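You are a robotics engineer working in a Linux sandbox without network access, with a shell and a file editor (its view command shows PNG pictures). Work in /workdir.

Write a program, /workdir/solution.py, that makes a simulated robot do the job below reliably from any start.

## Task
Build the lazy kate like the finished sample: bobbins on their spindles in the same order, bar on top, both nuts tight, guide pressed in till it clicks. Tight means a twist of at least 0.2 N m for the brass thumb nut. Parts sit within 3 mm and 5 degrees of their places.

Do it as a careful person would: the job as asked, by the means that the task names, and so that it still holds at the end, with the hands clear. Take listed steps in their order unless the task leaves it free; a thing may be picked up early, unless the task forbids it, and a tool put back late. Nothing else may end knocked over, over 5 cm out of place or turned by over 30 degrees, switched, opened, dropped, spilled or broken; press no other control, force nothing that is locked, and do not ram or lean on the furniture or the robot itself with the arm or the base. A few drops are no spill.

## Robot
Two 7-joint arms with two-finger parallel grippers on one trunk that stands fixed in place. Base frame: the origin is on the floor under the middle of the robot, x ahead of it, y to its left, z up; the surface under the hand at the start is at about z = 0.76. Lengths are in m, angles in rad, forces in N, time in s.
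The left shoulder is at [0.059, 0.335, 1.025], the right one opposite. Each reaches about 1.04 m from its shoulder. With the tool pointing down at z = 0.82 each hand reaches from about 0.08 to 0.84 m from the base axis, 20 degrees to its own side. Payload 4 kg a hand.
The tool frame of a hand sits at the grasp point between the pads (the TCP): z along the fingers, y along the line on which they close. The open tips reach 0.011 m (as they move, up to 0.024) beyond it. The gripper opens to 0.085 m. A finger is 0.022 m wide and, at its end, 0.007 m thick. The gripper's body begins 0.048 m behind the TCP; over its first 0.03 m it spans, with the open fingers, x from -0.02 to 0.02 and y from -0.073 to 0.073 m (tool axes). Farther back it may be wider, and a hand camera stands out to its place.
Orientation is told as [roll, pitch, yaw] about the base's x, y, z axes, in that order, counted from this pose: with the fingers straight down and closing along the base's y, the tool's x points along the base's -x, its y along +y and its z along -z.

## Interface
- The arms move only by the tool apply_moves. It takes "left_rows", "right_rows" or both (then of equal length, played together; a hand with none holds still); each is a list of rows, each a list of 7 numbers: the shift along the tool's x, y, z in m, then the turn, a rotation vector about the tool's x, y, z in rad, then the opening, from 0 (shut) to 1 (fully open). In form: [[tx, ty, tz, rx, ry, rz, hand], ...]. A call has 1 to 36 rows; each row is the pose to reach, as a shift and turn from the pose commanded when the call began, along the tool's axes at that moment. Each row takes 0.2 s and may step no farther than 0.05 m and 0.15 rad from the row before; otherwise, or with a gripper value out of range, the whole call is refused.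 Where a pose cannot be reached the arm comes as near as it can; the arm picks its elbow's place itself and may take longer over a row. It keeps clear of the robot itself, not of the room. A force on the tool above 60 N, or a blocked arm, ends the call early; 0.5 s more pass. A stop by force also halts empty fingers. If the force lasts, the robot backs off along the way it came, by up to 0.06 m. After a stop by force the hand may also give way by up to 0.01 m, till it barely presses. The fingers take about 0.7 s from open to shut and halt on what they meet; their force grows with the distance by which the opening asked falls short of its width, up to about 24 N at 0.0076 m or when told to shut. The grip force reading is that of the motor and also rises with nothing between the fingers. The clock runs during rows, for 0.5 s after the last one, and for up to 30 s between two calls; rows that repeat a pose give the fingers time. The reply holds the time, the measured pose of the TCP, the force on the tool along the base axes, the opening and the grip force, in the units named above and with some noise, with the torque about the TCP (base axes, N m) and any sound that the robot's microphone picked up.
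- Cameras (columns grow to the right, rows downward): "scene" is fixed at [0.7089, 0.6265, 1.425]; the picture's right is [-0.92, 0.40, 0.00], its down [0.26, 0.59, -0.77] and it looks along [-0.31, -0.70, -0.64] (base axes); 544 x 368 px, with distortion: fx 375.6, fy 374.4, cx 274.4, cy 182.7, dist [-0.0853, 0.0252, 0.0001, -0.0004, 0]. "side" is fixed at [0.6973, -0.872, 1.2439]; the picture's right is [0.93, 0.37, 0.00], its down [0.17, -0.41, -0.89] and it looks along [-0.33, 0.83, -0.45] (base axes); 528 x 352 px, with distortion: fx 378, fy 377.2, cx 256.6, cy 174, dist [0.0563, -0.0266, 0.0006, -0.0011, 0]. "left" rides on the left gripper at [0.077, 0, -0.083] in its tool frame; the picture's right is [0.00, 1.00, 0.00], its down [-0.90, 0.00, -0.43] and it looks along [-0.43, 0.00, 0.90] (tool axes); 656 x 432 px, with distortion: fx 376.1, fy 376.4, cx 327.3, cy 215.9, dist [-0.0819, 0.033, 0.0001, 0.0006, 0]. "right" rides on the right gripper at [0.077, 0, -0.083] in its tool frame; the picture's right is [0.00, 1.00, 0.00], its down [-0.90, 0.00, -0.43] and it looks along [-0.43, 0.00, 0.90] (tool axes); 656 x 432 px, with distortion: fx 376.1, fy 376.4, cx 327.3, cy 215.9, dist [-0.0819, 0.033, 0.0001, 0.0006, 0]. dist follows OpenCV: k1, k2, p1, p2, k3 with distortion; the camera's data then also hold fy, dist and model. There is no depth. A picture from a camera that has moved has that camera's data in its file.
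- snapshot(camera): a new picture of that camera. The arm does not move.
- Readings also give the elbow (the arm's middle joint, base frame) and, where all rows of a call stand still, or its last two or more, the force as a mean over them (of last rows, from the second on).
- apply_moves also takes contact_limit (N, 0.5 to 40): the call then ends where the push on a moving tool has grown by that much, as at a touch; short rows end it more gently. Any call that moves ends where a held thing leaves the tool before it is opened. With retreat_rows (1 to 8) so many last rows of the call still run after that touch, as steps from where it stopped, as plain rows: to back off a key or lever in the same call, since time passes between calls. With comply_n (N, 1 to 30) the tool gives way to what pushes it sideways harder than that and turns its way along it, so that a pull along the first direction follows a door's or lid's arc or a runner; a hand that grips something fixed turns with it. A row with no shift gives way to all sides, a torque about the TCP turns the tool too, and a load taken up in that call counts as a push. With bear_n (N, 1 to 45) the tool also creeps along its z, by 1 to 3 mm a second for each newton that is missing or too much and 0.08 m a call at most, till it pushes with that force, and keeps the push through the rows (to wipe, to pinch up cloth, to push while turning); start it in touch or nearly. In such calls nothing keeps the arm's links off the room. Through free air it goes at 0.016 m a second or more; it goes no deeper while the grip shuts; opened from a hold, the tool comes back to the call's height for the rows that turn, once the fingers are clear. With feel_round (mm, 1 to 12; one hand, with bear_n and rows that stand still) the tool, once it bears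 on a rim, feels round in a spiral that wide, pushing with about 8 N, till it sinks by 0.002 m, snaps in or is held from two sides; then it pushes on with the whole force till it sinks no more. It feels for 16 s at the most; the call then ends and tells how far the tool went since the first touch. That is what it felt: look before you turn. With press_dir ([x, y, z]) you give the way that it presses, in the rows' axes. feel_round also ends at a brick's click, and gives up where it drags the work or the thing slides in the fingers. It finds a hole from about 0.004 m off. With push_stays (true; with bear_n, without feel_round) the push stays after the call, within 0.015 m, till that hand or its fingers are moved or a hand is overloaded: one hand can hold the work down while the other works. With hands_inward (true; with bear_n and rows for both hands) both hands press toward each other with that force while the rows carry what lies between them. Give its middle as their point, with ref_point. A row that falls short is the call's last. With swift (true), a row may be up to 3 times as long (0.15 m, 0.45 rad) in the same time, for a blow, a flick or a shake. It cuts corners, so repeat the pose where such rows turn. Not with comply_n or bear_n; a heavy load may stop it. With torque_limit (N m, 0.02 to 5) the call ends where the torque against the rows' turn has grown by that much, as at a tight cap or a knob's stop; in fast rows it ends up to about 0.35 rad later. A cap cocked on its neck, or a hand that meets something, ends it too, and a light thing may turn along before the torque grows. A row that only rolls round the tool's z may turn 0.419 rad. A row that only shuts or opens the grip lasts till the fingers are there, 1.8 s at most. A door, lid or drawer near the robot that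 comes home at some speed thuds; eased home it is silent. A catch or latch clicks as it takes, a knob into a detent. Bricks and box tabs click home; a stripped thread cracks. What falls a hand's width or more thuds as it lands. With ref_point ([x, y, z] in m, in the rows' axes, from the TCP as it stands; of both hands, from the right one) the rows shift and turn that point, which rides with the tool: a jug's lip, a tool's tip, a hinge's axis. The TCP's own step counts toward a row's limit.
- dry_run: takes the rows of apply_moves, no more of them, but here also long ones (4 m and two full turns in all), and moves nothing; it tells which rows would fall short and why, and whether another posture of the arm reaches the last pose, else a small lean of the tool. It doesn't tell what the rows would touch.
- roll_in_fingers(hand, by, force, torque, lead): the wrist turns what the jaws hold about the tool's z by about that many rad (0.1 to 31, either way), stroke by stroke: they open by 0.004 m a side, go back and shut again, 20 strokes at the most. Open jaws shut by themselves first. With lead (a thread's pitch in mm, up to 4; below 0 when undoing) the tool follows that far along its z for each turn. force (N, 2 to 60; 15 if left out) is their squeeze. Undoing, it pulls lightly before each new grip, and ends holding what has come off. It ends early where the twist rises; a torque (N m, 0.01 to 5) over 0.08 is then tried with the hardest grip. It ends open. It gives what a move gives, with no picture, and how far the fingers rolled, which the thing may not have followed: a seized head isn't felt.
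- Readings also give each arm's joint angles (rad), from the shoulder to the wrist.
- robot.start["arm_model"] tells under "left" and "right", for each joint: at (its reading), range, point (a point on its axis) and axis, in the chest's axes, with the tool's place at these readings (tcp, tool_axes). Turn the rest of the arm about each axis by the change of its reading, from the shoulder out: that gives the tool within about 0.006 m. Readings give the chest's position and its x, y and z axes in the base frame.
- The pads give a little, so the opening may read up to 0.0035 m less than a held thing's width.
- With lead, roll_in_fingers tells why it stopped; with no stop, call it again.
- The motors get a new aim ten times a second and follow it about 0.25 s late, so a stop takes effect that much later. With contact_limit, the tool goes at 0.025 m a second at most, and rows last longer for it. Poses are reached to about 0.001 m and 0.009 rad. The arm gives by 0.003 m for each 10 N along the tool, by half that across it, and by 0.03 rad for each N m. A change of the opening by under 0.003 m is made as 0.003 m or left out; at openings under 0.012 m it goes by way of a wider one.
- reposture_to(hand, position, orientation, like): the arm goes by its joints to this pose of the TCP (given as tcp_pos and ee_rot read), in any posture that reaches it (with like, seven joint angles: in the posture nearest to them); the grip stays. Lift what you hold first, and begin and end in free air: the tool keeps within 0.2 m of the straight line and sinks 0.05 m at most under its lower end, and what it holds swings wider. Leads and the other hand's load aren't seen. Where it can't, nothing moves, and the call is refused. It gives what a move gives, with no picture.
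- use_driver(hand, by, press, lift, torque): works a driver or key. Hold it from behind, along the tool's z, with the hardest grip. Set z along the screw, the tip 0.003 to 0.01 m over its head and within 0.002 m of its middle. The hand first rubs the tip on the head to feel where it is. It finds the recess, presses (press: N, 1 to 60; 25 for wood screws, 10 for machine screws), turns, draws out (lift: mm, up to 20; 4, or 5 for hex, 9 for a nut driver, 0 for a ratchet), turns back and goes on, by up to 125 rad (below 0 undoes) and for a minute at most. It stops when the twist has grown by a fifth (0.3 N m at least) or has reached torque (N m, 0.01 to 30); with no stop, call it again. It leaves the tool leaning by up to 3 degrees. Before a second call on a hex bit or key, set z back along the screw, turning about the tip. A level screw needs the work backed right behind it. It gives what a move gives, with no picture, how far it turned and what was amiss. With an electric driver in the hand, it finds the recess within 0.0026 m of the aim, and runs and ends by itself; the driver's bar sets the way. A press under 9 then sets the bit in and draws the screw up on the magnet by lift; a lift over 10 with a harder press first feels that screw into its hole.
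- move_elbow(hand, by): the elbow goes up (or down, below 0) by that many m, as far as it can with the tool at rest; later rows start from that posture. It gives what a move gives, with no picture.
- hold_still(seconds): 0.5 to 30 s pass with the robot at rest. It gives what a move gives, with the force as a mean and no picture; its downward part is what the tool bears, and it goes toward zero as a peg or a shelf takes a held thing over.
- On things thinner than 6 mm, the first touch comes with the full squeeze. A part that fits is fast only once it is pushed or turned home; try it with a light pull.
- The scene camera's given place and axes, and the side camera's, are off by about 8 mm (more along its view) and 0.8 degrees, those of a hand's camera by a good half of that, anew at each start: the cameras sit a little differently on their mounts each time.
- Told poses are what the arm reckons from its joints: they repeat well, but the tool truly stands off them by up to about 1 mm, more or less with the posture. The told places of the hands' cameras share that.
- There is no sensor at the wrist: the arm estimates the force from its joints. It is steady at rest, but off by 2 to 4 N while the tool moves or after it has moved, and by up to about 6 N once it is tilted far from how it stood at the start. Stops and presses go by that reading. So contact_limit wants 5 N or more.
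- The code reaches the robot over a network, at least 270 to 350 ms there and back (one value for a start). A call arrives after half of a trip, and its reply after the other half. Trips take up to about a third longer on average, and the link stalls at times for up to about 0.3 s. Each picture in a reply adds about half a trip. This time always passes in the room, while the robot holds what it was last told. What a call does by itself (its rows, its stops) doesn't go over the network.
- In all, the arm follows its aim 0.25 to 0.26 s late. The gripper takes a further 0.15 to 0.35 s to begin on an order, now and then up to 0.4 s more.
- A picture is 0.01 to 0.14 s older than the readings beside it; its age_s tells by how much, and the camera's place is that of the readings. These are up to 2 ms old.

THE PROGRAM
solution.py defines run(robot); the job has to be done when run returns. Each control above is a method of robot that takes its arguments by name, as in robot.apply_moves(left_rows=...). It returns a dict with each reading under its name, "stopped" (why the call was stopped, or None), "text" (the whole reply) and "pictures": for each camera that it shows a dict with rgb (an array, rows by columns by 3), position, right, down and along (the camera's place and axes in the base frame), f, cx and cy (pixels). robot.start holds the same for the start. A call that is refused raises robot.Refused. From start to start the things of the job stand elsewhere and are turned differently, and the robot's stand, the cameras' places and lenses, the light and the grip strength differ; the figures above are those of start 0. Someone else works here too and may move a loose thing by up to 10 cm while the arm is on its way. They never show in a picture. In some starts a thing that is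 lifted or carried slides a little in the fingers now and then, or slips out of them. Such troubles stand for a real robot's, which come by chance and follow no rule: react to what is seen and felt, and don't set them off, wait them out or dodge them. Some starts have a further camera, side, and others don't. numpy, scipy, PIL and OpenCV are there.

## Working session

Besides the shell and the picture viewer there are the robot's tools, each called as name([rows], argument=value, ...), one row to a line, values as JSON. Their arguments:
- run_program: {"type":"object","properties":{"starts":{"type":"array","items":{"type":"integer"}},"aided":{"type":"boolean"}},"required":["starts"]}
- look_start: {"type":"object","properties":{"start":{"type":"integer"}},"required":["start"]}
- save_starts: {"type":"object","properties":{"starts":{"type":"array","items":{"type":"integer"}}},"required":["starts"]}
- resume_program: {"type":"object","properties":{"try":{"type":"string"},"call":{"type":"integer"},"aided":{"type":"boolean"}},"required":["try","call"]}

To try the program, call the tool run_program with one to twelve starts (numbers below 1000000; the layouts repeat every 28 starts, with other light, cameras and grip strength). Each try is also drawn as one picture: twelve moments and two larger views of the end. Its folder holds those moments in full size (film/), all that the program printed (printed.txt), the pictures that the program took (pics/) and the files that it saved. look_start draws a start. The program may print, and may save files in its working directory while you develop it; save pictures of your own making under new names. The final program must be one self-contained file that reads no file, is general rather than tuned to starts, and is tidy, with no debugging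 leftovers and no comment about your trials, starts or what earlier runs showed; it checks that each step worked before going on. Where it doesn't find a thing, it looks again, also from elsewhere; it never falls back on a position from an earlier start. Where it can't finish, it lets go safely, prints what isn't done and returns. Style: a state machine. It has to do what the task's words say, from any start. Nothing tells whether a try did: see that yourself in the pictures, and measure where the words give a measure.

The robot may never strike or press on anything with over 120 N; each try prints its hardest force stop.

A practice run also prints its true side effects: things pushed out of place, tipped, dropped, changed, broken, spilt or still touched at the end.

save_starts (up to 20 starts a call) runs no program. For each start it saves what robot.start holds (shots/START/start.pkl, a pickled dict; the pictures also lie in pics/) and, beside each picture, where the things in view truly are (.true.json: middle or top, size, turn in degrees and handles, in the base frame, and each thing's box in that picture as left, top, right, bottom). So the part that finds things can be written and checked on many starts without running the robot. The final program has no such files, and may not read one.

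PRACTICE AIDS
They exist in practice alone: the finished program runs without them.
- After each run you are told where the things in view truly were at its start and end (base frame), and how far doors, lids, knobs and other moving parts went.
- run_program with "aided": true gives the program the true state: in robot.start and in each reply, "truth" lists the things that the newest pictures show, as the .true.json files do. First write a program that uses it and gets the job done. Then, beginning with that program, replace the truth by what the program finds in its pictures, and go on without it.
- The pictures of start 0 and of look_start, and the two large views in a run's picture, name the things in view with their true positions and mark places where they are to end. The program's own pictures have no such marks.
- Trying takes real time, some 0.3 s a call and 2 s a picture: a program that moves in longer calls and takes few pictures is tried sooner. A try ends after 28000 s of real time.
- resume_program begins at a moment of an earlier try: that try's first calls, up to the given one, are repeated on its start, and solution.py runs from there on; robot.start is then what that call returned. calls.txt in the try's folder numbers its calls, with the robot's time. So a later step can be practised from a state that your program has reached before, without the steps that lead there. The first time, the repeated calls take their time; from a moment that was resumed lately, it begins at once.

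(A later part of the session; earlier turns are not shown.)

```bash
cd /workdir; cat dev/p6_bench.py
```

```text
# ---------------------------------------------------------------- what stands where

Resting = namedtuple("Resting", "height outline_heights axes freedom")
FLAT, UNEVEN, ASKEW = on_table(height=0.0007), on_table(height=0.003, lean=0.03), on_table(height=0.008, lean=0.15)
LEAST_SHARE = {"sample": 0.45, "stand": 0.5, "bobbin": 0.6, "bar": 0.55, "spindle": 0.6, "nut": 0.55, "guide": 0.5}
HOLDERS = {"spindle": "stand", "guide": "stand", "bobbin": "spindle"}


def lying(radius):
    return Resting(radius, [radius], LYING, UNEVEN)


def on_board(*restings):
    return [Resting(height + BOARD, np.add(outline, BOARD), *rest) for height, outline, *rest in restings]


LAID_OUT = {
    "sample": [Resting(BOARD, [BOARD], UPRIGHT, FLAT)],
    "stand": [Resting(STAND, [STAND], UPRIGHT, FLAT)],
    "bobbin": [Resting(0.049, [0.098], UPRIGHT, FLAT)],
    "bar": [Resting(0.007, [0.014], UPRIGHT, FLAT)],
    "spindle": [Resting(0.080, [0.153], UPRIGHT, on_table(height=0.001, lean=0.015))],
    "nut": [Resting(0.008, [0.016], UPRIGHT, FLAT), Resting(0.008, [0.012], TURNED_OVER, FLAT)],
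    "guide": [*[Resting(height, [height + 0.028], UPRIGHT, on_table(height=0.007, lean=0.05))
                for height in (0.028, 0.044)], lying(0.0095), Resting(0.028, [0.04], TURNED_OVER, FLAT)],
}
FALLEN = {
    "bobbin": [lying(0.026), *on_board(lying(0.026), *LAID_OUT["bobbin"]),
               Resting(0.042, [0.032, 0.052], turn([0.0, 1.2, 0.0]), ASKEW)],
    "bar": [Resting(0.013, [0.026], LYING, ASKEW), Resting(0.015, [0.01, 0.024], turn([0.0, 0.8, 0.0]), ASKEW),
            Resting(0.027, [0.019, 0.034, 0.049], turn([0.16, 0.0, 0.0]), ASKEW),
            *on_board(*LAID_OUT["bar"], Resting(0.013, [0.026], LYING, UNEVEN))],
    "spindle": [lying(0.005), *on_board(lying(0.005)),
                Resting(0.023, [0.01, 0.023, 0.036], turn([0.0, 1.31, 0.0]), ASKEW)],
    "nut": [lying(0.0133), *on_board(*LAID_OUT["nut"], lying(0.0133))],
    "guide": [*on_board(lying(0.0095), Resting(0.028, [0.056], UPRIGHT, UNEVEN)),
              *[Resting(0.023, [0.016, 0.032], turn([0.0, lean, 0.0]), ASKEW) for lean in (1.0, 2.15)]],
}


class Seat:
    """A place on the base and the part that belongs there."""

    def __init__(self, name, kind, place):
        self.name, self.kind, self.home = name, kind, np.array(place, float)
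        self.thread = None
        self.tried = self.filled = False
        self.fast = kind not in ("nut", "guide")
        self.setbacks, self.bumps, self.turned = 0, 0, 0.0
        self.failed_plans = []

    def untried(self, ranking, count=6):
        """The first few plans that are unlike those that have failed here."""
        def is_new(plan):
            return all(plan.arm is not old.arm or norm(plan.grasp.p - old.grasp.p) > 0.015
                       or norm(turn_of(plan.grasp.R @ old.grasp.R.T)) > 0.18 for old in self.failed_plans)

        return itertools.islice(filter(is_new, (plan for _, plan in ranking)), count)

    def travel_left(self, ahead=0.0):
        """How far a nut stands above the bar, once it has been turned further by that angle."""
        return NUT_TRAVEL * max(0.0, 1 - (self.turned + ahead) / THREAD_ANGLE) if self.kind == "nut" else 0.0

    @property
    def place(self):
        return Pose(self.home + self.travel_left() * UP, UPRIGHT)


def is_possible(thing, others, depth):
    """Whether the thing rests on something and reaches no deeper into anything but what it is stuck in or on."""
    points = thing.surface(0.01)
    if any(other.kind == thing.kind and other.distance(thing.pose.p) < 0.002 for other in others):
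        return False
    gaps = [(other.kind, other.distance(points).min()) for other in others]
    holder = HOLDERS.get(thing.kind) if is_upright(thing.pose) else None
    return (min([points[:, 2].min() - TABLE, *[gap for _, gap in gaps]]) < depth + 0.005
            and all(gap > -depth for kind, gap in gaps if kind != holder))


def best_nearby(thing, views, others, freedom):
    """The best of many quick fits from places round the thing's own, turned every way if it is short and lies."""
    clearest = [view for view, _ in sorted(outlines(thing, views, others), key=lambda pair: -len(pair[1].points))[:4]]
    spin, count = (1.1, 42) if thing.radius < 0.04 and not is_upright(thing.pose) else (0.0, 20)
    starts = [Pose(thing.pose.p + 0.013 * np.sqrt(k / count) * heading(2.4 * k), turn(k * spin * UP) @ thing.pose.R)
              for k in range(count)]
    fits = [fit(thing.at(start), clearest, others, freedom, (8, 4, 2)) for start in starts]
    return thing.at(max(fits, key=lambda result: result.share).pose)


def search(kind, restings, wanted, views, known, area, hints=(), doubted=(), thread=None, closely=0):
    """Up to the wanted number of things of this kind that the views bear out, the clearest first."""
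    fits, found = [], []
    for resting in restings if wanted else ():
        pose = Pose((TABLE + resting.height) * UP, resting.axes)
        model = Thing(kind, pose, None if is_upright(pose) else fallen_shape(kind, thread))
        poses = candidates(model, np.add(resting.outline_heights, TABLE), views, known, area, 50)
        starts = (model.at(pose) for pose in [*hints, *poses] if is_possible(model.at(pose), known, 0.009))
        starts = list(itertools.islice(starts, len(hints) + wanted + 5))
        for start in starts + [best_nearby(start, views, known, resting.freedom) for start in starts[:closely]]:
            result = fit(start, views, known, resting.freedom, (6, 4, 3, 2) if is_upright(pose) else (10, 6, 4, 3, 2))
            doubts = sum(part.kind == kind and part.distance(result.pose.p) < 0.008 for part in doubted)
            margin = result.share - LEAST_SHARE[kind] - 0.15 * doubts
            if margin > 0 and result.witnesses >= 2:
                fits.append(((margin + 0.1) * min(result.witnesses, 6), model.at(result.pose)))
    for _, thing in sorted(fits, key=lambda pair: -pair[0]):
        if len(found) < wanted and is_possible(thing, known + found, 0.004):
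            found.append(thing)
    return found


class Bench:
    """What is known of the things on the table."""

    def __init__(self):
        self.base = None
        self.fixtures, self.loose, self.doubted = [], [], []
        sides = ("right", "middle", "left")
        self.seats = [*[Seat(f"{side} spindle", "spindle", (0, y, 0.054)) for side, y in zip(sides, SLOTS)],
                      *[Seat(f"{side} bobbin", "bobbin", (0, y, 0.049)) for side, y in zip(sides, SLOTS)],
                      Seat("top bar", "bar", (0, 0, POST + 0.007)),
                      *[Seat(f"{side} nut", "nut", (0, y, POST + 0.022)) for side, y in zip(sides[::2], STUDS)],
                      Seat("thread guide", "guide", (-GUIDE_AHEAD, 0, 0.012))]

    def pose_of(self, seat):
        return compose(self.base.pose, seat.place)

    def things(self, without=None):
        built = [Thing(seat.kind, self.pose_of(seat)) for seat in self.seats if seat.filled and seat is not without]
        return [thing for thing in [self.base, *self.fixtures, *self.loose, *built] if thing and thing is not without]

    @property
    def edge(self):
        return self.base.pose.p[0] - TABLE_AHEAD

    def free_spots(self, things):
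        """A few places on the table with room between them and the things."""
        offsets = itertools.product((-0.17, -0.145, -0.12, -0.09, -0.06), np.arange(-0.4, 0.5, 0.025), [0.01 - BOARD])
        spots = self.base.pose.p + np.array(list(offsets))
        room = np.min([spots[:, 0] - self.edge - 0.02, *[thing.distance(spots) for thing in things]], axis=0)
        chosen = []
        for spot in spots[np.argsort(0.04 * norm(spots - self.base.pose.p) - np.minimum(room, 0.07))]:
            if len(chosen) < 6 and all(norm(spot - other) > 0.08 for other in chosen):
                chosen.append(spot)
        return chosen

    def off_the_edge(self, arm, tool):
        """The tool pose, shifted to a free spot if the held part could topple off the table from there."""
        part, things = compose(tool, arm.held.pose), self.things()
        points = np.vstack([gripper_points(FULL_OPENING), arm.held.surface(0.01)])
        for spot in self.free_spots(things) if part.p[0] < self.edge + 0.08 else ():
            moved = shifted(tool, at_height(spot - part.p, 0.0))
            if spot[0] > self.edge + 0.08 and arm.strain(moved) < np.inf and clearance(points, [moved], things) > 0.008:
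                return moved
        return tool

    def ways_to_fill(self, seat, arms):
        """Plans that bring a part to the seat; else that turn it over, clear its neighbours away or draw it out."""
        parts, place = self.parts_for(seat), self.pose_of(seat)
        if not parts:
            raise StepFailed("the part was not found")
        for part in parts:
            part.room_wanted = 0.004 * seat.bumps
        direct = [plan_transfers(arms, part, place, self.things(part)) for part in parts]
        yield from seat.untried(heapq.merge(*direct, key=lambda pair: pair[0]), 6 * len(parts))
        for part in parts:
            others = self.things(part)
            yield from seat.untried(plan_detours(arms, part, place, others, self.free_spots(others), self.edge))
        points = np.vstack([part.surface(0.01) for part in parts])
        room = [Thing("room", Pose(part.pose.p, UPRIGHT), [rod(0.12, (-0.1, 0.1))]) for part in parts]
        for gap, part in by_cost((part.distance(points).min() - 0.7 * (part.surface(0.01)[:, 2].max() - TABLE), part)
                                 for part in self.loose if part not in parts):
            others = self.things(part)
            if gap < 0.02:
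                layings = plan_layings(arms, part, others, self.free_spots(others + room), self.edge)
                yield from seat.untried((cost, plan) for cost, (plan, _) in layings)
        for part in parts:
            if part.kind in ("bar", "nut") or not is_upright(part.pose):
                yield from seat.untried(plan_drags(arms, part, self.things(part), self.edge))

    def open_seats(self, kind):
        return [seat for seat in self.seats if seat.kind == kind and not seat.filled]

    def fit_base(self, views, extras, freedom, reaches=(8, 4, 2, 2)):
        """Fits the base together with all that is built on it."""
        built = [solid.moved(seat.place.p) for seat in self.seats if seat.filled for solid in SHAPES[seat.kind]]
        whole = Thing("base", self.base.pose, self.base.solids + built)
        return fit(whole, views, self.fixtures + self.loose + extras, freedom, reaches)

    def glimpse_base(self, view, extras, freedom):
        """Where one view has the base, if it shows enough of it near its known place."""
        for reaches, least_share in (((5, 3, 2), 0.6), ((12, 7, 3, 2), 0.65)):
            seen = self.fit_base([view], extras, freedom, reaches)
            if seen.share > least_share and seen.points >= 40:
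                return seen.pose
        return None

    def find_base(self, views):
        level = TABLE + BOARD
        poses = candidates(Thing("base", Pose(level * UP, UPRIGHT)), [level], views, [], WORK_AREA, 5)
        shares = [max(result.share * min(1.0, result.points / 120) for result in fit_singly(Thing("base", pose), views))
                  for pose in poses]
        if max(shares, default=0.0) < 0.5:
            raise StepFailed("the base was not found")
        self.base = Thing("base", poses[np.argmax(shares)])

    def follow_base(self, views):
        """Brings the base's place up to date; it may have been nudged or moved."""
        if self.fit_base(views, [], FLAT).share < 0.5:
            self.find_base(views)
        self.base.pose = self.fit_base(views, [], FLAT).pose

    def shows_part_on(self, seat, views, extras=()):
        place = self.pose_of(seat)
        result = fit(Thing(seat.kind, place), views, [*self.things(seat), *extras],
                     on_table(0.002, 0.01, 0.003, 0.02), (8, 4, 2, 2))
        return result.share > 0.45 and norm(result.pose.p - place.p) < 0.0045

    def take_stock(self, views):
        """Finds the sample, the spindle stand and every part that is not on the base yet, fallen ones last."""
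        before, self.fixtures, self.loose = self.fixtures, [], []
        area = (self.base.pose.p[0] + np.array([-0.27, 0.2]), WORK_AREA[1])
        for kind in ("sample", "stand"):
            old = [thing for thing in before if thing.kind == kind]
            hints = [thing.pose for thing in old]
            self.fixtures += search(kind, LAID_OUT[kind], 1, views, self.things(), area, hints) or old
        for kind in FALLEN:
            holes = [compose(stand.pose, Pose(np.array([0, y, 0.048]), UPRIGHT))
                     for stand in self.fixtures if (stand.kind, kind) == ("stand", "spindle") for y in STAND_SLOTS]
            self.loose += search(kind, LAID_OUT[kind], len(self.open_seats(kind)), views, self.things(), area,
                                 holes, self.doubted)
        self.tell_threads(views)
        for seat in self.seats:
            rivals = [seat] if seat.kind == "bobbin" else self.open_seats(seat.kind)
            if not seat.filled and len(self.parts_for(seat)) < len(rivals):
                self.loose += self.find_fallen(seat, views, area)
                self.tell_threads(views)

    def find_fallen(self, seat, views, area):
        """The part for this seat, however it lies; a bobbin may also have dropped on to another spindle."""
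        if seat.kind == "bobbin":
            for other in self.open_seats("bobbin"):
                bobbin = Thing("bobbin", self.pose_of(other))
                if self.shows_part_on(other, views) and is_possible(bobbin, self.things(), 0.004):
                    return [bobbin]
            if seat.thread is None:
                return []
        return search(seat.kind, LAID_OUT[seat.kind] + FALLEN[seat.kind], 1, views, self.things(), area,
                      doubted=self.doubted, thread=seat.thread, closely=2)

    def tell_threads(self, views):
        """Notes the colours of the loose bobbins and of those in the sample."""
        for part in self.loose:
            if part.kind == "bobbin":
                part.thread = thread_colour(part.pose, views, self.things(part))
        for seat, sample in itertools.product(self.open_seats("bobbin"), self.fixtures):
            if sample.kind == "sample" and seat.thread is None:
                rest = Thing("sample", sample.pose, sample.solids[:-len(SLOTS)])
                beside = [Thing("bobbin", compose(sample.pose, other.place))
                          for other in self.seats if other.kind == "bobbin" and other is not seat]
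                seat.thread = thread_colour(compose(sample.pose, seat.place), views,
                                            self.things(sample) + [rest] + beside)

    def parts_for(self, seat):
        """The loose parts that would do for the seat; a bobbin has to match the sample's."""
        parts = [part for part in self.loose if part.kind == seat.kind]
        if seat.kind != "bobbin":
            return parts
        seats = [other for other in self.seats if other.kind == "bobbin"]
        if any(other.thread is None for other in seats):
            return []
        return [part for part in parts if part.thread is not None
                and min(seats, key=lambda other: norm(other.thread - part.thread)) is seat]


# ---------------------------------------------------------------- parts in the hand

def between_pads(kind, in_hand):
    """The pose in the hand once the pads have centred and squared the part."""
    axis = long_axis(kind, in_hand)
    return Pose(in_hand.p * [1, 0, 1], turn_onto(axis, axis * [1, 0, 1]) @ in_hand.R)


def pad_point(tool, kind):
    return to_world(tool, [0.0, 0.0, finger_reach(GRIP_WIDTH[kind]) - 0.015])


def in_fingers(tool, part):
    """Spread of the ways in which a held part may be off: it can slide and swing between the pads."""
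    shifts, turns = tool.R * [0.003, 0.001, 0.003], tool.R * [0.01, 0.06, 0.01]
    lever = part.pose.p - pad_point(tool, part.kind)
    return np.block([[shifts, np.cross(turns.T, lever).T], [np.zeros((3, 3)), turns]])


def knowledge(part, freedom, eye, others):
    """What a view from this eye tells about the ways in which the part may be off."""
    pixel = 1 / 376
    outline = outline_of(part, eye, others, pixel)
    points = to_world(part.pose, outline.points)
    effect = np.hstack([outline.outward, np.cross(points - part.pose.p, outline.outward)]) @ freedom
    effect /= 3 * pixel * norm(points - eye)[:, None]
    return effect.T @ effect


def plan_watch(observer, tool, part, target, eyes, things):
    """Poses for the free hand, first those that leave least doubt about the lower end of the part in the other."""
    freedom, points = in_fingers(tool, part), gripper_points(FULL_OPENING)
    known = np.eye(6) + sum(knowledge(part, freedom, eye, things) for eye in eyes)
    end = freedom[:3] + np.cross(freedom[3:].T, (lowest_point(part) - part.pose.p[2]) * UP).T
    options = []
    for azimuth, tilt, distance in itertools.product(ALL_ROUND, (0.7, 0.95, 1.2), (0.28, 0.35)):
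        pose = view_pose(target, azimuth, tilt, distance)
        eye = to_world(pose, CAMERA_PLACE)
        is_new = all(norm(unit(eye - target) - unit(used - target)) > 0.4 for used in eyes)
        if is_new and observer.strain(pose) < 2.0 and clearance(points, [pose], things + [part]) > 0.03:
            gain = knowledge(part, freedom, eye, things)
            doubt = np.sqrt(np.trace(end @ np.linalg.solve(known + gain, end.T)))
            options.append((2000 * doubt + observer.strain(pose), pose))
    return [pose for _, pose in sorted(options, key=lambda pair: pair[0])]


def fit_held(part, tool, views, others):
    """Fits the held part; it counts as having slid or swung far in the fingers only if that fits clearly better."""
    best = first = fit(part, views, others, in_fingers(tool, part), (8, 4, 2, 2))
    pivot, least_share = pad_point(tool, part.kind), first.share + (0.06 if part.kind == "spindle" else 0.2)
    for drop, swing in itertools.product((0.0, 0.007, 0.014, 0.021, -0.007), (0.0, 0.12, -0.12, 0.28, -0.28)):
        if best.share > 0.93 or least_share > 1:
            break
        start = part.at(shifted(turned_about(part.pose, pivot, swing * tool.R[:, 1]), -drop * UP))
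        result = fit(start, views, others, in_fingers(tool, start), (8, 4, 2, 2))
        if result.share > max(best.share, least_share) and result.share * result.points > first.share * first.points:
            best = result
    return best
```

```bash
cd /workdir; cat dev/p7_task.py
```

```text
# ---------------------------------------------------------------- the job

TIGHT, MOST_TWIST, PRESSING_FORCE, DRAGGING_FORCE = 0.2, 0.5, 30, 6
LEAST_DEPTH = {"spindle": 0.006, "bobbin": 0.012, "bar": 0.011, "nut": 0.004, "guide": 0.006}
MOST_SETBACKS = 6


class BadHold(StepFailed):
    """The part has to be taken anew."""


class Builder:
    """The state machine: each state is a method that returns the next one."""

    def __init__(self, robot):
        self.robot = robot
        self.arms = [Arm(robot, "left"), Arm(robot, "right")]
        self.bench = Bench()
        self.sweeps, self.fresh_views, self.doubts = 0, [], []
        self.seat = self.bench.seats[0]
        self.plan = self.trouble = None
        self.nut = self.stroke = None
        self.base_seen = False
        self.retries = self.misses = self.resisted = 0

    def run(self):
        state = self.get_ready
        while state:
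            try:
                state = state()
            except (StepFailed, self.robot.Refused, ValueError) as trouble:
                print(f"{self.seat.name}: {trouble}")
                self.trouble = trouble
                self.seat.setbacks += 1
                state = None if self.seat.setbacks > MOST_SETBACKS + 2 else self.recover
        undone = [seat.name for seat in self.bench.seats if not (seat.filled and seat.fast)]
        print("; ".join(["Not done: " + ", ".join(undone) if undone else "The lazy kate is built", *self.doubts]))

    # -------- helpers

    def other(self, arm):
        return self.arms[1 - self.arms.index(arm)]

    def obstacles(self, arm):
        other = self.other(arm)
        return self.bench.things() + [other.gripper, other.wrist] + ([other.load] if other.held else [])

    def try_going(self, arm, goal):
        """Goes to the goal if there is a clear way that the arm can follow."""
        if norm(goal.p - arm.aim.p) + norm(turn_of(goal.R @ arm.aim.R.T)) < 0.005:
            return True
        route = plan_carry(arm, goal, self.bench.things(), self.bench.edge) if arm.held else []
        if not (route and arm.can_follow(route)):
            route = plan_route(arm, goal, self.obstacles(arm), max(arm.width, arm.opening))
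            if not (route and arm.can_follow(route)):
                return False
        arm.travel(route)
        arm.keep_elbow_up()
        return True

    def go(self, arm, goal):
        self.park(self.other(arm))
        if not self.try_going(arm, goal):
            self.park(arm)
            if not self.try_going(arm, goal):
                raise StepFailed(f"there is no clear way for the {arm.name} hand")

    def park(self, arm):
        """Withdraws a hand to its ready pose and posture, if need be once the other has made way."""
        other = self.other(arm)
        if norm(arm.ready.p - arm.aim.p) < 0.02 and not arm.is_contorted:
            return
        if not (self.try_going(arm, arm.ready)
                or (not other.held and self.try_going(other, other.ready) and self.try_going(arm, arm.ready))):
            arm.rise(max(0.0, 1.15 - arm.aim.p[2]))
            arm.reposture()
        elif arm.is_contorted:
            arm.reposture()

    def look_from(self, arm, poses):
        if not self.other(arm).held:
            self.park(self.other(arm))
        arm.opening = FULL_OPENING
        return [arm.look() for pose in poses if self.try_going(arm, arm.within_reach(pose, 0.02))]

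    def sweep(self, middle, distances, zigzag):
        """Views from above, at these distances to each side of the middle, each time from other places."""
        shift = 0.04 * heading(2.4 * self.sweeps)[:2] * (self.sweeps > 1)
        self.sweeps += 1
        views = []
        for arm in self.arms[::-1]:
            stops = [np.array([*(middle + shift + [zigzag * (-1) ** (i + self.sweeps), arm.side * distance]), TABLE])
                     for i, distance in enumerate(distances)]
            views += self.look_from(arm, [view_pose(stop, 0.0, 0.52, 0.41, 0.0) for stop in stops])
        return views

    def look_round_base(self, arm):
        middle = self.bench.base.pose.p - [0.016, 0.0, 0.0]
        ahead = bearing(middle - arm.shoulder)
        angles = ((0.9, 0.6, 0.17), (0.0, 0.35, 0.3), (-0.9, 0.6, 0.17), (0.0, 0.8, 0.0))
        return self.look_from(arm, [view_pose(middle, ahead + aside, tilt, 0.32, lead) for aside, tilt, lead in angles])

    def own_view(self):
        """The working hand's view, which also tells where the base stands for this hand."""
        arm, view = self.arm, self.arm.look()
        seen = self.bench.glimpse_base(view, [arm.load] if arm.held else [], on_table(0.002, 0.006, 0.0007))
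        self.base_seen = seen is not None
        if seen:
            self.bench.base.pose = seen
        return view

    def side_view(self):
        """The free hand's view, tied to where the working hand has the base."""
        arm, view = self.arm, self.other(self.arm).look()
        seen = self.bench.glimpse_base(view, [arm.gripper] + ([arm.load] if arm.held else []),
                                       on_table(0.003, 0.01, 0.0015, 0.003))
        if seen:
            view.told, view.slack = compose(compose(self.bench.base.pose, inverse(seen)), view.told), 0.0003
            self.base_seen = True
        return view

    def seated_pose(self):
        """Where the working hand has to be for the held part to sit on its seat."""
        arm, bench = self.arm, self.bench
        seated = plan_seating(arm, arm.held.kind, arm.held.pose, bench.pose_of(self.seat), bench.things(), arm.aim)[1]
        if seated is None:
            raise BadHold("the part cannot be seated as it is held")
        return seated

    def in_view(self):
        """The tool pose above the seat at which the held part stands out against the table."""
        height = ENTRY[self.seat.kind] + (0.045 if self.seat.kind == "spindle" else SLIDE)
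        return self.arm.within_reach(shifted(self.seated_pose(), height * UP))

    def locate_held(self):
        """Measures how the part sits in the fingers, as seen by its own hand and by the free one from some sides."""
        arm, observer, part = self.arm, self.other(self.arm), self.arm.load
        things, target = self.bench.things() + [arm.gripper], (part.pose.p + self.bench.pose_of(self.seat).p) / 2
        wrists = [arm.wrist, arm.wrist.at(self.seated_pose())]
        views, observer.opening = [self.own_view()], FULL_OPENING
        if part.kind == "spindle":
            part, views = Thing("spindle", part.pose, HANGING_SPINDLE), []
        for looks in range(3):
            poses = plan_watch(observer, arm.pose, part, target, [view.camera.p for view in views], things + wrists)
            if any(self.try_going(observer, pose) for pose in poses[:12]):
                views.append(self.side_view())
            if looks:
                result = fit_held(part, arm.pose, views, things)
                if self.base_seen and result.share > 0.55 and result.witnesses >= 2:
                    break
        if not self.base_seen:
            raise StepFailed("the base is not where it was")
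        if result.share > 0.4:
            arm.held.pose = compose(inverse(arm.pose), result.pose)

    def round_nut(self, angle, ahead=0.0):
        """The tool pose on the nut at that angle of the stroke, once the nut has been turned further by ahead."""
        return shifted(turned_about(self.stroke[0], self.nut.pose.p, -angle * UP), self.seat.travel_left(ahead) * UP)

    def twist(self, begin, end, step, limit):
        """Turns the nut through a part of the stroke and lets go; tells whether it resisted with that torque."""
        def angle():
            return wrap(bearing(self.stroke[0].R[:, 1]) - bearing(arm.pose.R[:, 1]) - 1.5) + 1.5

        def steps(first, last, size):
            return np.linspace(first, last, int(abs(last - first) / size + 0.99) + 1)[1:]

        arm, seat = self.arm, self.seat
        arm.travel([self.round_nut(a) for a in steps(angle(), begin, STROKE_STEP)] or [self.round_nut(begin)])
        self.close_on("nut")
        resisted = arm.play([self.round_nut(a, a - begin) for a in steps(begin, end, step)], torque_limit=limit)
        seat.turned += angle() - begin
        arm.grip(release_opening("nut"))
        return resisted

    def close_on(self, kind):
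        self.arm.grip(0.0)
        if not (-0.01 if kind == "bobbin" else -0.005) < self.arm.width - GRIP_WIDTH[kind] < 0.004:
            raise StepFailed(f"the fingers did not close on the {kind}")

    # -------- states

    def get_ready(self):
        for arm in self.arms:
            arm.move(Pose(at_height(arm.aim.p, max(1.12, arm.aim.p[2])), arm.aim.R))
            arm.reposture()
        return self.find_base

    def find_base(self):
        self.bench.find_base(self.sweep(np.array([0.66, 0.0]), (0.2, 0.07) if self.sweeps else (0.1,), 0.0))
        return self.calibrate

    def calibrate(self):
        for arm in self.arms:
            views = self.look_round_base(arm)
            result = calibrate(arm.mount_error, self.bench.base, views)
            if result.share < 0.6 or result.witnesses < 3:
                arm.mount_error[:], self.bench.base = 0.0, None
                raise StepFailed(f"the {arm.name} camera could not be tied to the base")
            self.bench.base.pose = result.pose
            self.fresh_views += views
        return self.survey

    def survey(self):
        views = self.fresh_views or self.look_round_base(self.arm)
        self.fresh_views = []
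        views += self.sweep(self.bench.base.pose.p[:2] + [-0.09, 0.04], (0.41, 0.29, 0.17, 0.05), 0.05)
        self.bench.follow_base(views)
        if self.seat.tried:
            self.seat.filled = self.bench.shows_part_on(self.seat, views)
        self.bench.take_stock(views)
        return self.choose

    def choose(self):
        bench = self.bench
        unfinished = [seat for seat in bench.seats if not (seat.filled and seat.fast)]
        if not unfinished:
            return self.finish
        self.seat, self.plan = unfinished[0], None
        if self.seat.filled:
            return self.reach_nut if self.seat.kind == "nut" else self.press_on_top
        self.seat.turned = 0.0
        for arm in (self.arm, self.other(self.arm), self.arm):
            self.park(arm)
        for plan in bench.ways_to_fill(self.seat, self.arms):
            arm = plan.arm
            above = [arm.within_reach(Pose(at_height(pose.p, 1.0), pose.R), 0.01) for pose in (plan.grasp, plan.goal)]
            way = [*by_way_of(arm, arm.aim, above[0]), plan.grasp, *by_way_of(arm, *above), plan.goal]
            if (plan_route(arm, drawn_up(plan.grasp, APPROACH), self.obstacles(arm), plan.opening)
                    and arm.can_follow(along_route(way, 0.1, 0.3))):
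                self.plan, self.arm = plan, arm
                return self.drag if plan.purpose == "drag" else self.pick
        self.seat.failed_plans = []
        raise StepFailed("the part cannot be reached")

    def pick(self):
        arm, plan, part = self.arm, self.plan, self.plan.part
        arm.opening = plan.opening
        self.go(arm, drawn_up(plan.grasp, APPROACH))
        is_round = part.kind != "bar" and is_upright(part.pose)
        freedom = on_table(0.003, 0.001 if is_round else 0.03, 0.0005, 0.003)
        result = fit(part, [arm.look()], self.bench.things(part), freedom, (10, 5, 3, 2))
        self.bench.doubted.append(part)
        if result.share < (0.5 if is_upright(part.pose) else 0.35):
            raise StepFailed("the part is not where it was")
        change = compose(result.pose, inverse(part.pose))
        grasp, part.pose = compose(change, plan.grasp), result.pose
        self.plan = plan._replace(grasp=grasp, part_pose=compose(change, plan.part_pose))
        arm.settle(drawn_up(grasp, APPROACH), grasp.p)
        if arm.move(grasp, 0.01, contact_limit=8) and norm(arm.pose.p - grasp.p) > 0.003:
            self.seat.bumps += 1
            self.bench.doubted.remove(part)
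            raise StepFailed("the fingers met something on the way down")
        self.close_on(part.kind)
        arm.held = Thing(part.kind, between_pads(part.kind, compose(inverse(arm.pose), self.plan.part_pose)))
        self.bench.doubted.remove(part)
        self.bench.loose.remove(part)
        self.retries = self.misses = self.seat.bumps = 0
        arm.play([shifted(arm.aim, z * UP) for z in (0.003, 0.008, 0.014)])
        return self.set_down if plan.purpose == "lay" else self.carry

    def set_down(self):
        """Lays the part on the table, to be taken anew."""
        arm, plan = self.arm, self.plan
        self.go(arm, shifted(plan.goal, 0.015 * UP))
        arm.move(plan.goal, 0.003, contact_limit=7)
        self.bench.loose.append(arm.load)
        arm.held = None
        arm.grip(plan.opening)
        arm.rise(0.05)
        self.seat.setbacks += 0.5
        return self.survey if self.seat.setbacks <= MOST_SETBACKS else self.finish

    def drag(self):
        """Draws a part that cannot be grasped into the open; a bar on its side tips flat on the way."""
        arm, plan = self.arm, self.plan
        arm.opening = 0.0
        self.go(arm, drawn_up(plan.grasp, 0.03))
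        arm.move(plan.grasp, 0.004, contact_limit=7)
        arm.bear_down(DRAGGING_FORCE)
        arm.move(shifted(arm.aim, plan.goal.p - plan.grasp.p), 0.0015, bear_n=DRAGGING_FORCE, press_dir=arm.downward)
        arm.rise(0.05)
        self.seat.setbacks += 1
        return self.survey if self.seat.setbacks <= MOST_SETBACKS else self.finish

    def carry(self):
        self.seat.tried = True
        self.go(self.arm, self.in_view())
        return self.line_up

    def line_up(self):
        arm, kind = self.arm, self.seat.kind
        self.locate_held()
        if norm(turn_of(self.in_view().R @ arm.pose.R.T)) > 0.08:
            self.misses += 1
            if self.misses > 4:
                raise BadHold("the part does not keep its place in the fingers")
            return self.carry
        seated = self.seated_pose()
        hover = shifted(seated, (ENTRY[kind] + HOVER) * UP)
        hovering = arm.held.at(compose(hover, arm.held.pose))
        if not arm.can_follow(along_route([arm.aim, hover, shifted(seated, -0.005 * UP)], 0.02, 0.1)):
            self.park(self.other(arm))
        arm.settle(hover, at_height(hovering.pose.p, lowest_point(hovering)))
        self.plan = self.plan._replace(goal=seated)
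        return self.insert

    def insert(self):
        arm, kind, seated = self.arm, self.seat.kind, self.plan.goal
        rise = release_rise(kind, seated, self.bench.things())[0] - 0.002 * (kind == "nut")

        def is_on():
            return ENTRY[kind] - (arm.pose.p[2] - seated.p[2]) > LEAST_DEPTH[kind]

        arm.heard = ""
        arm.move(shifted(seated, rise * UP), 0.004, contact_limit=7)
        if not is_on():
            arm.bear_down(10, feel_round=4)
            if is_on():
                arm.move(Pose(at_height(arm.aim.p, seated.p[2] + rise), arm.aim.R), 0.004, contact_limit=7)
        if not is_on():
            arm.travel(between(arm.aim, self.in_view(), 0.006, 0.05))
            self.misses += 1
            if self.misses > 2:
                raise StepFailed("the part does not go on")
            return self.line_up
        return self.press if kind == "guide" and seated.R[2, 2] < -0.35 else self.release

    def press(self):
        self.arm.bear_down(PRESSING_FORCE)
        self.arm.bear_down(2)
        self.seat.fast = "snap" in self.arm.heard or "click" in self.arm.heard
        return self.release

    def release(self):
        arm = self.arm
        arm.held = None
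        arm.grip(release_opening(self.seat.kind))
        arm.rise(0.06)
        return self.check

    def check(self):
        bench, seat = self.bench, self.seat
        if not (bench.shows_part_on(seat, [self.own_view(), self.side_view()], [self.arm.gripper])
                or bench.shows_part_on(seat, self.look_round_base(self.arm))):
            raise StepFailed("the part does not sit in its place")
        seat.filled = True
        return self.choose

    def press_on_top(self):
        """Presses a guide that stands in its hole but has not clicked with the shut fingertips."""
        arm, top = self.arm, to_world(self.bench.pose_of(self.seat), [0.0, 0.0, 0.028])
        on_top = touching(top, bearing(top - arm.shoulder) / 2, 0.6)
        self.seat.setbacks += 1
        if self.seat.setbacks > MOST_SETBACKS:
            return self.finish
        arm.opening = 0.0
        self.go(arm, shifted(on_top, 0.04 * UP))
        arm.move(on_top, 0.004, contact_limit=7)
        return self.press

    def reach_nut(self):
        """Brings the hand that has most room for turning round the nut, centred by its own camera."""
        bench, seat = self.bench, self.seat
        nut = Thing("nut", bench.pose_of(seat))
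        home = nut.at(shifted(nut.pose, -seat.travel_left() * UP))
        arm, stroke = max([(arm, plan_stroke(arm, home, bench.things(seat))) for arm in self.arms],
                          key=lambda pair: len(pair[1]))
        if len(stroke) < 3:
            raise StepFailed("there is no room to turn the nut")
        self.arm, self.resisted = arm, 0
        self.park(arm)
        arm.opening = release_opening("nut")
        self.go(arm, shifted(stroke[len(stroke) // 2], 0.05 * UP))
        seen = fit(nut, [arm.look()], bench.things(seat), on_table(0.002, 0.001), (8, 4, 2, 2))
        if seen.share < 0.5:
            raise StepFailed("the nut is not on its stud")
        shift = at_height(seen.pose.p - nut.pose.p, 0.0)
        self.nut, self.stroke = home.at(shifted(home.pose, shift)), [shifted(pose, shift) for pose in stroke]
        middle = self.round_nut(STROKE_STEP * (len(stroke) // 2))
        arm.settle(shifted(middle, 0.02 * UP), self.nut.pose.p)
        arm.move(middle, 0.01)
        return self.turn_nut

    def turn_nut(self):
        """One stroke; once the nut is down, the fingers slip on it with all the twist that they can give."""
        span = STROKE_STEP * (len(self.stroke) - 1)
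        begin = 0.0 if self.seat.turned < THREAD_ANGLE else max(0.0, span / 2 - 0.6)
        self.twist(begin, span - begin, STROKE_STEP, MOST_TWIST)
        return self.try_nut if self.seat.turned > THREAD_ANGLE else self.turn_nut

    def try_nut(self):
        """The nut counts as tight once it has twice withstood a short, slow turn with the twist that is asked for."""
        seat, middle = self.seat, STROKE_STEP * (len(self.stroke) - 1) / 2
        self.resisted += self.twist(middle - 0.14, middle + 0.14, 0.04, TIGHT)
        if self.resisted < 2 and seat.turned < THREAD_ANGLE + 4 * np.pi:
            return self.turn_nut
        self.arm.rise(0.05)
        if self.resisted < 2:
            if not self.bench.shows_part_on(seat, self.look_round_base(self.arm)):
                seat.turned = 0.0
                raise StepFailed("the nut has not come down on the bar")
            self.doubts.append(f"the twist of the {seat.name} could not be felt")
        seat.fast = True
        return self.choose

    def recover(self):
        """Frees the hands and picks the way to go on."""
        for arm in self.arms:
            arm.aim = arm.pose
            if not arm.held and arm.opening < arm.width + 0.003:
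                arm.grip(min(FULL_OPENING, arm.width + 0.012))
        given_up = self.seat.setbacks > MOST_SETBACKS
        if self.arm.held:
            self.retries += 1
            is_stuck = given_up or self.retries > 2 or self.plan.purpose == "lay" or isinstance(self.trouble, BadHold)
            return self.put_back if is_stuck else self.find_again
        if self.plan:
            self.seat.failed_plans.append(self.plan)
        self.park(self.arm)
        return self.finish if given_up else self.survey if self.bench.base else self.find_base

    def find_again(self):
        """With the part still in the hand and out of the way, the free hand looks for the base."""
        self.go(self.arm, shifted(self.plan.grasp, 0.04 * UP))
        self.bench.follow_base(self.look_round_base(self.other(self.arm)))
        return self.carry

    def put_back(self):
        """Puts the part down where it came from, or farther from the table's edge."""
        arm = self.arm
        place = compose(self.plan.part_pose, inverse(arm.held.pose))
        if arm.strain(place) == np.inf or place.R[2, 2] > -0.3:
            place = self.plan.grasp
        place = self.bench.off_the_edge(arm, place)
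        self.go(arm, shifted(place, 0.04 * UP))
        if arm.move(place, 0.004, contact_limit=7) and arm.pose.p[2] > place.p[2] + 0.015:
            arm.bear_down(10, feel_round=4)
        arm.held = None
        return self.recover

    def finish(self):
        for arm in self.arms:
            self.park(arm)
        return None


def run(robot):
    Builder(robot).run()
```

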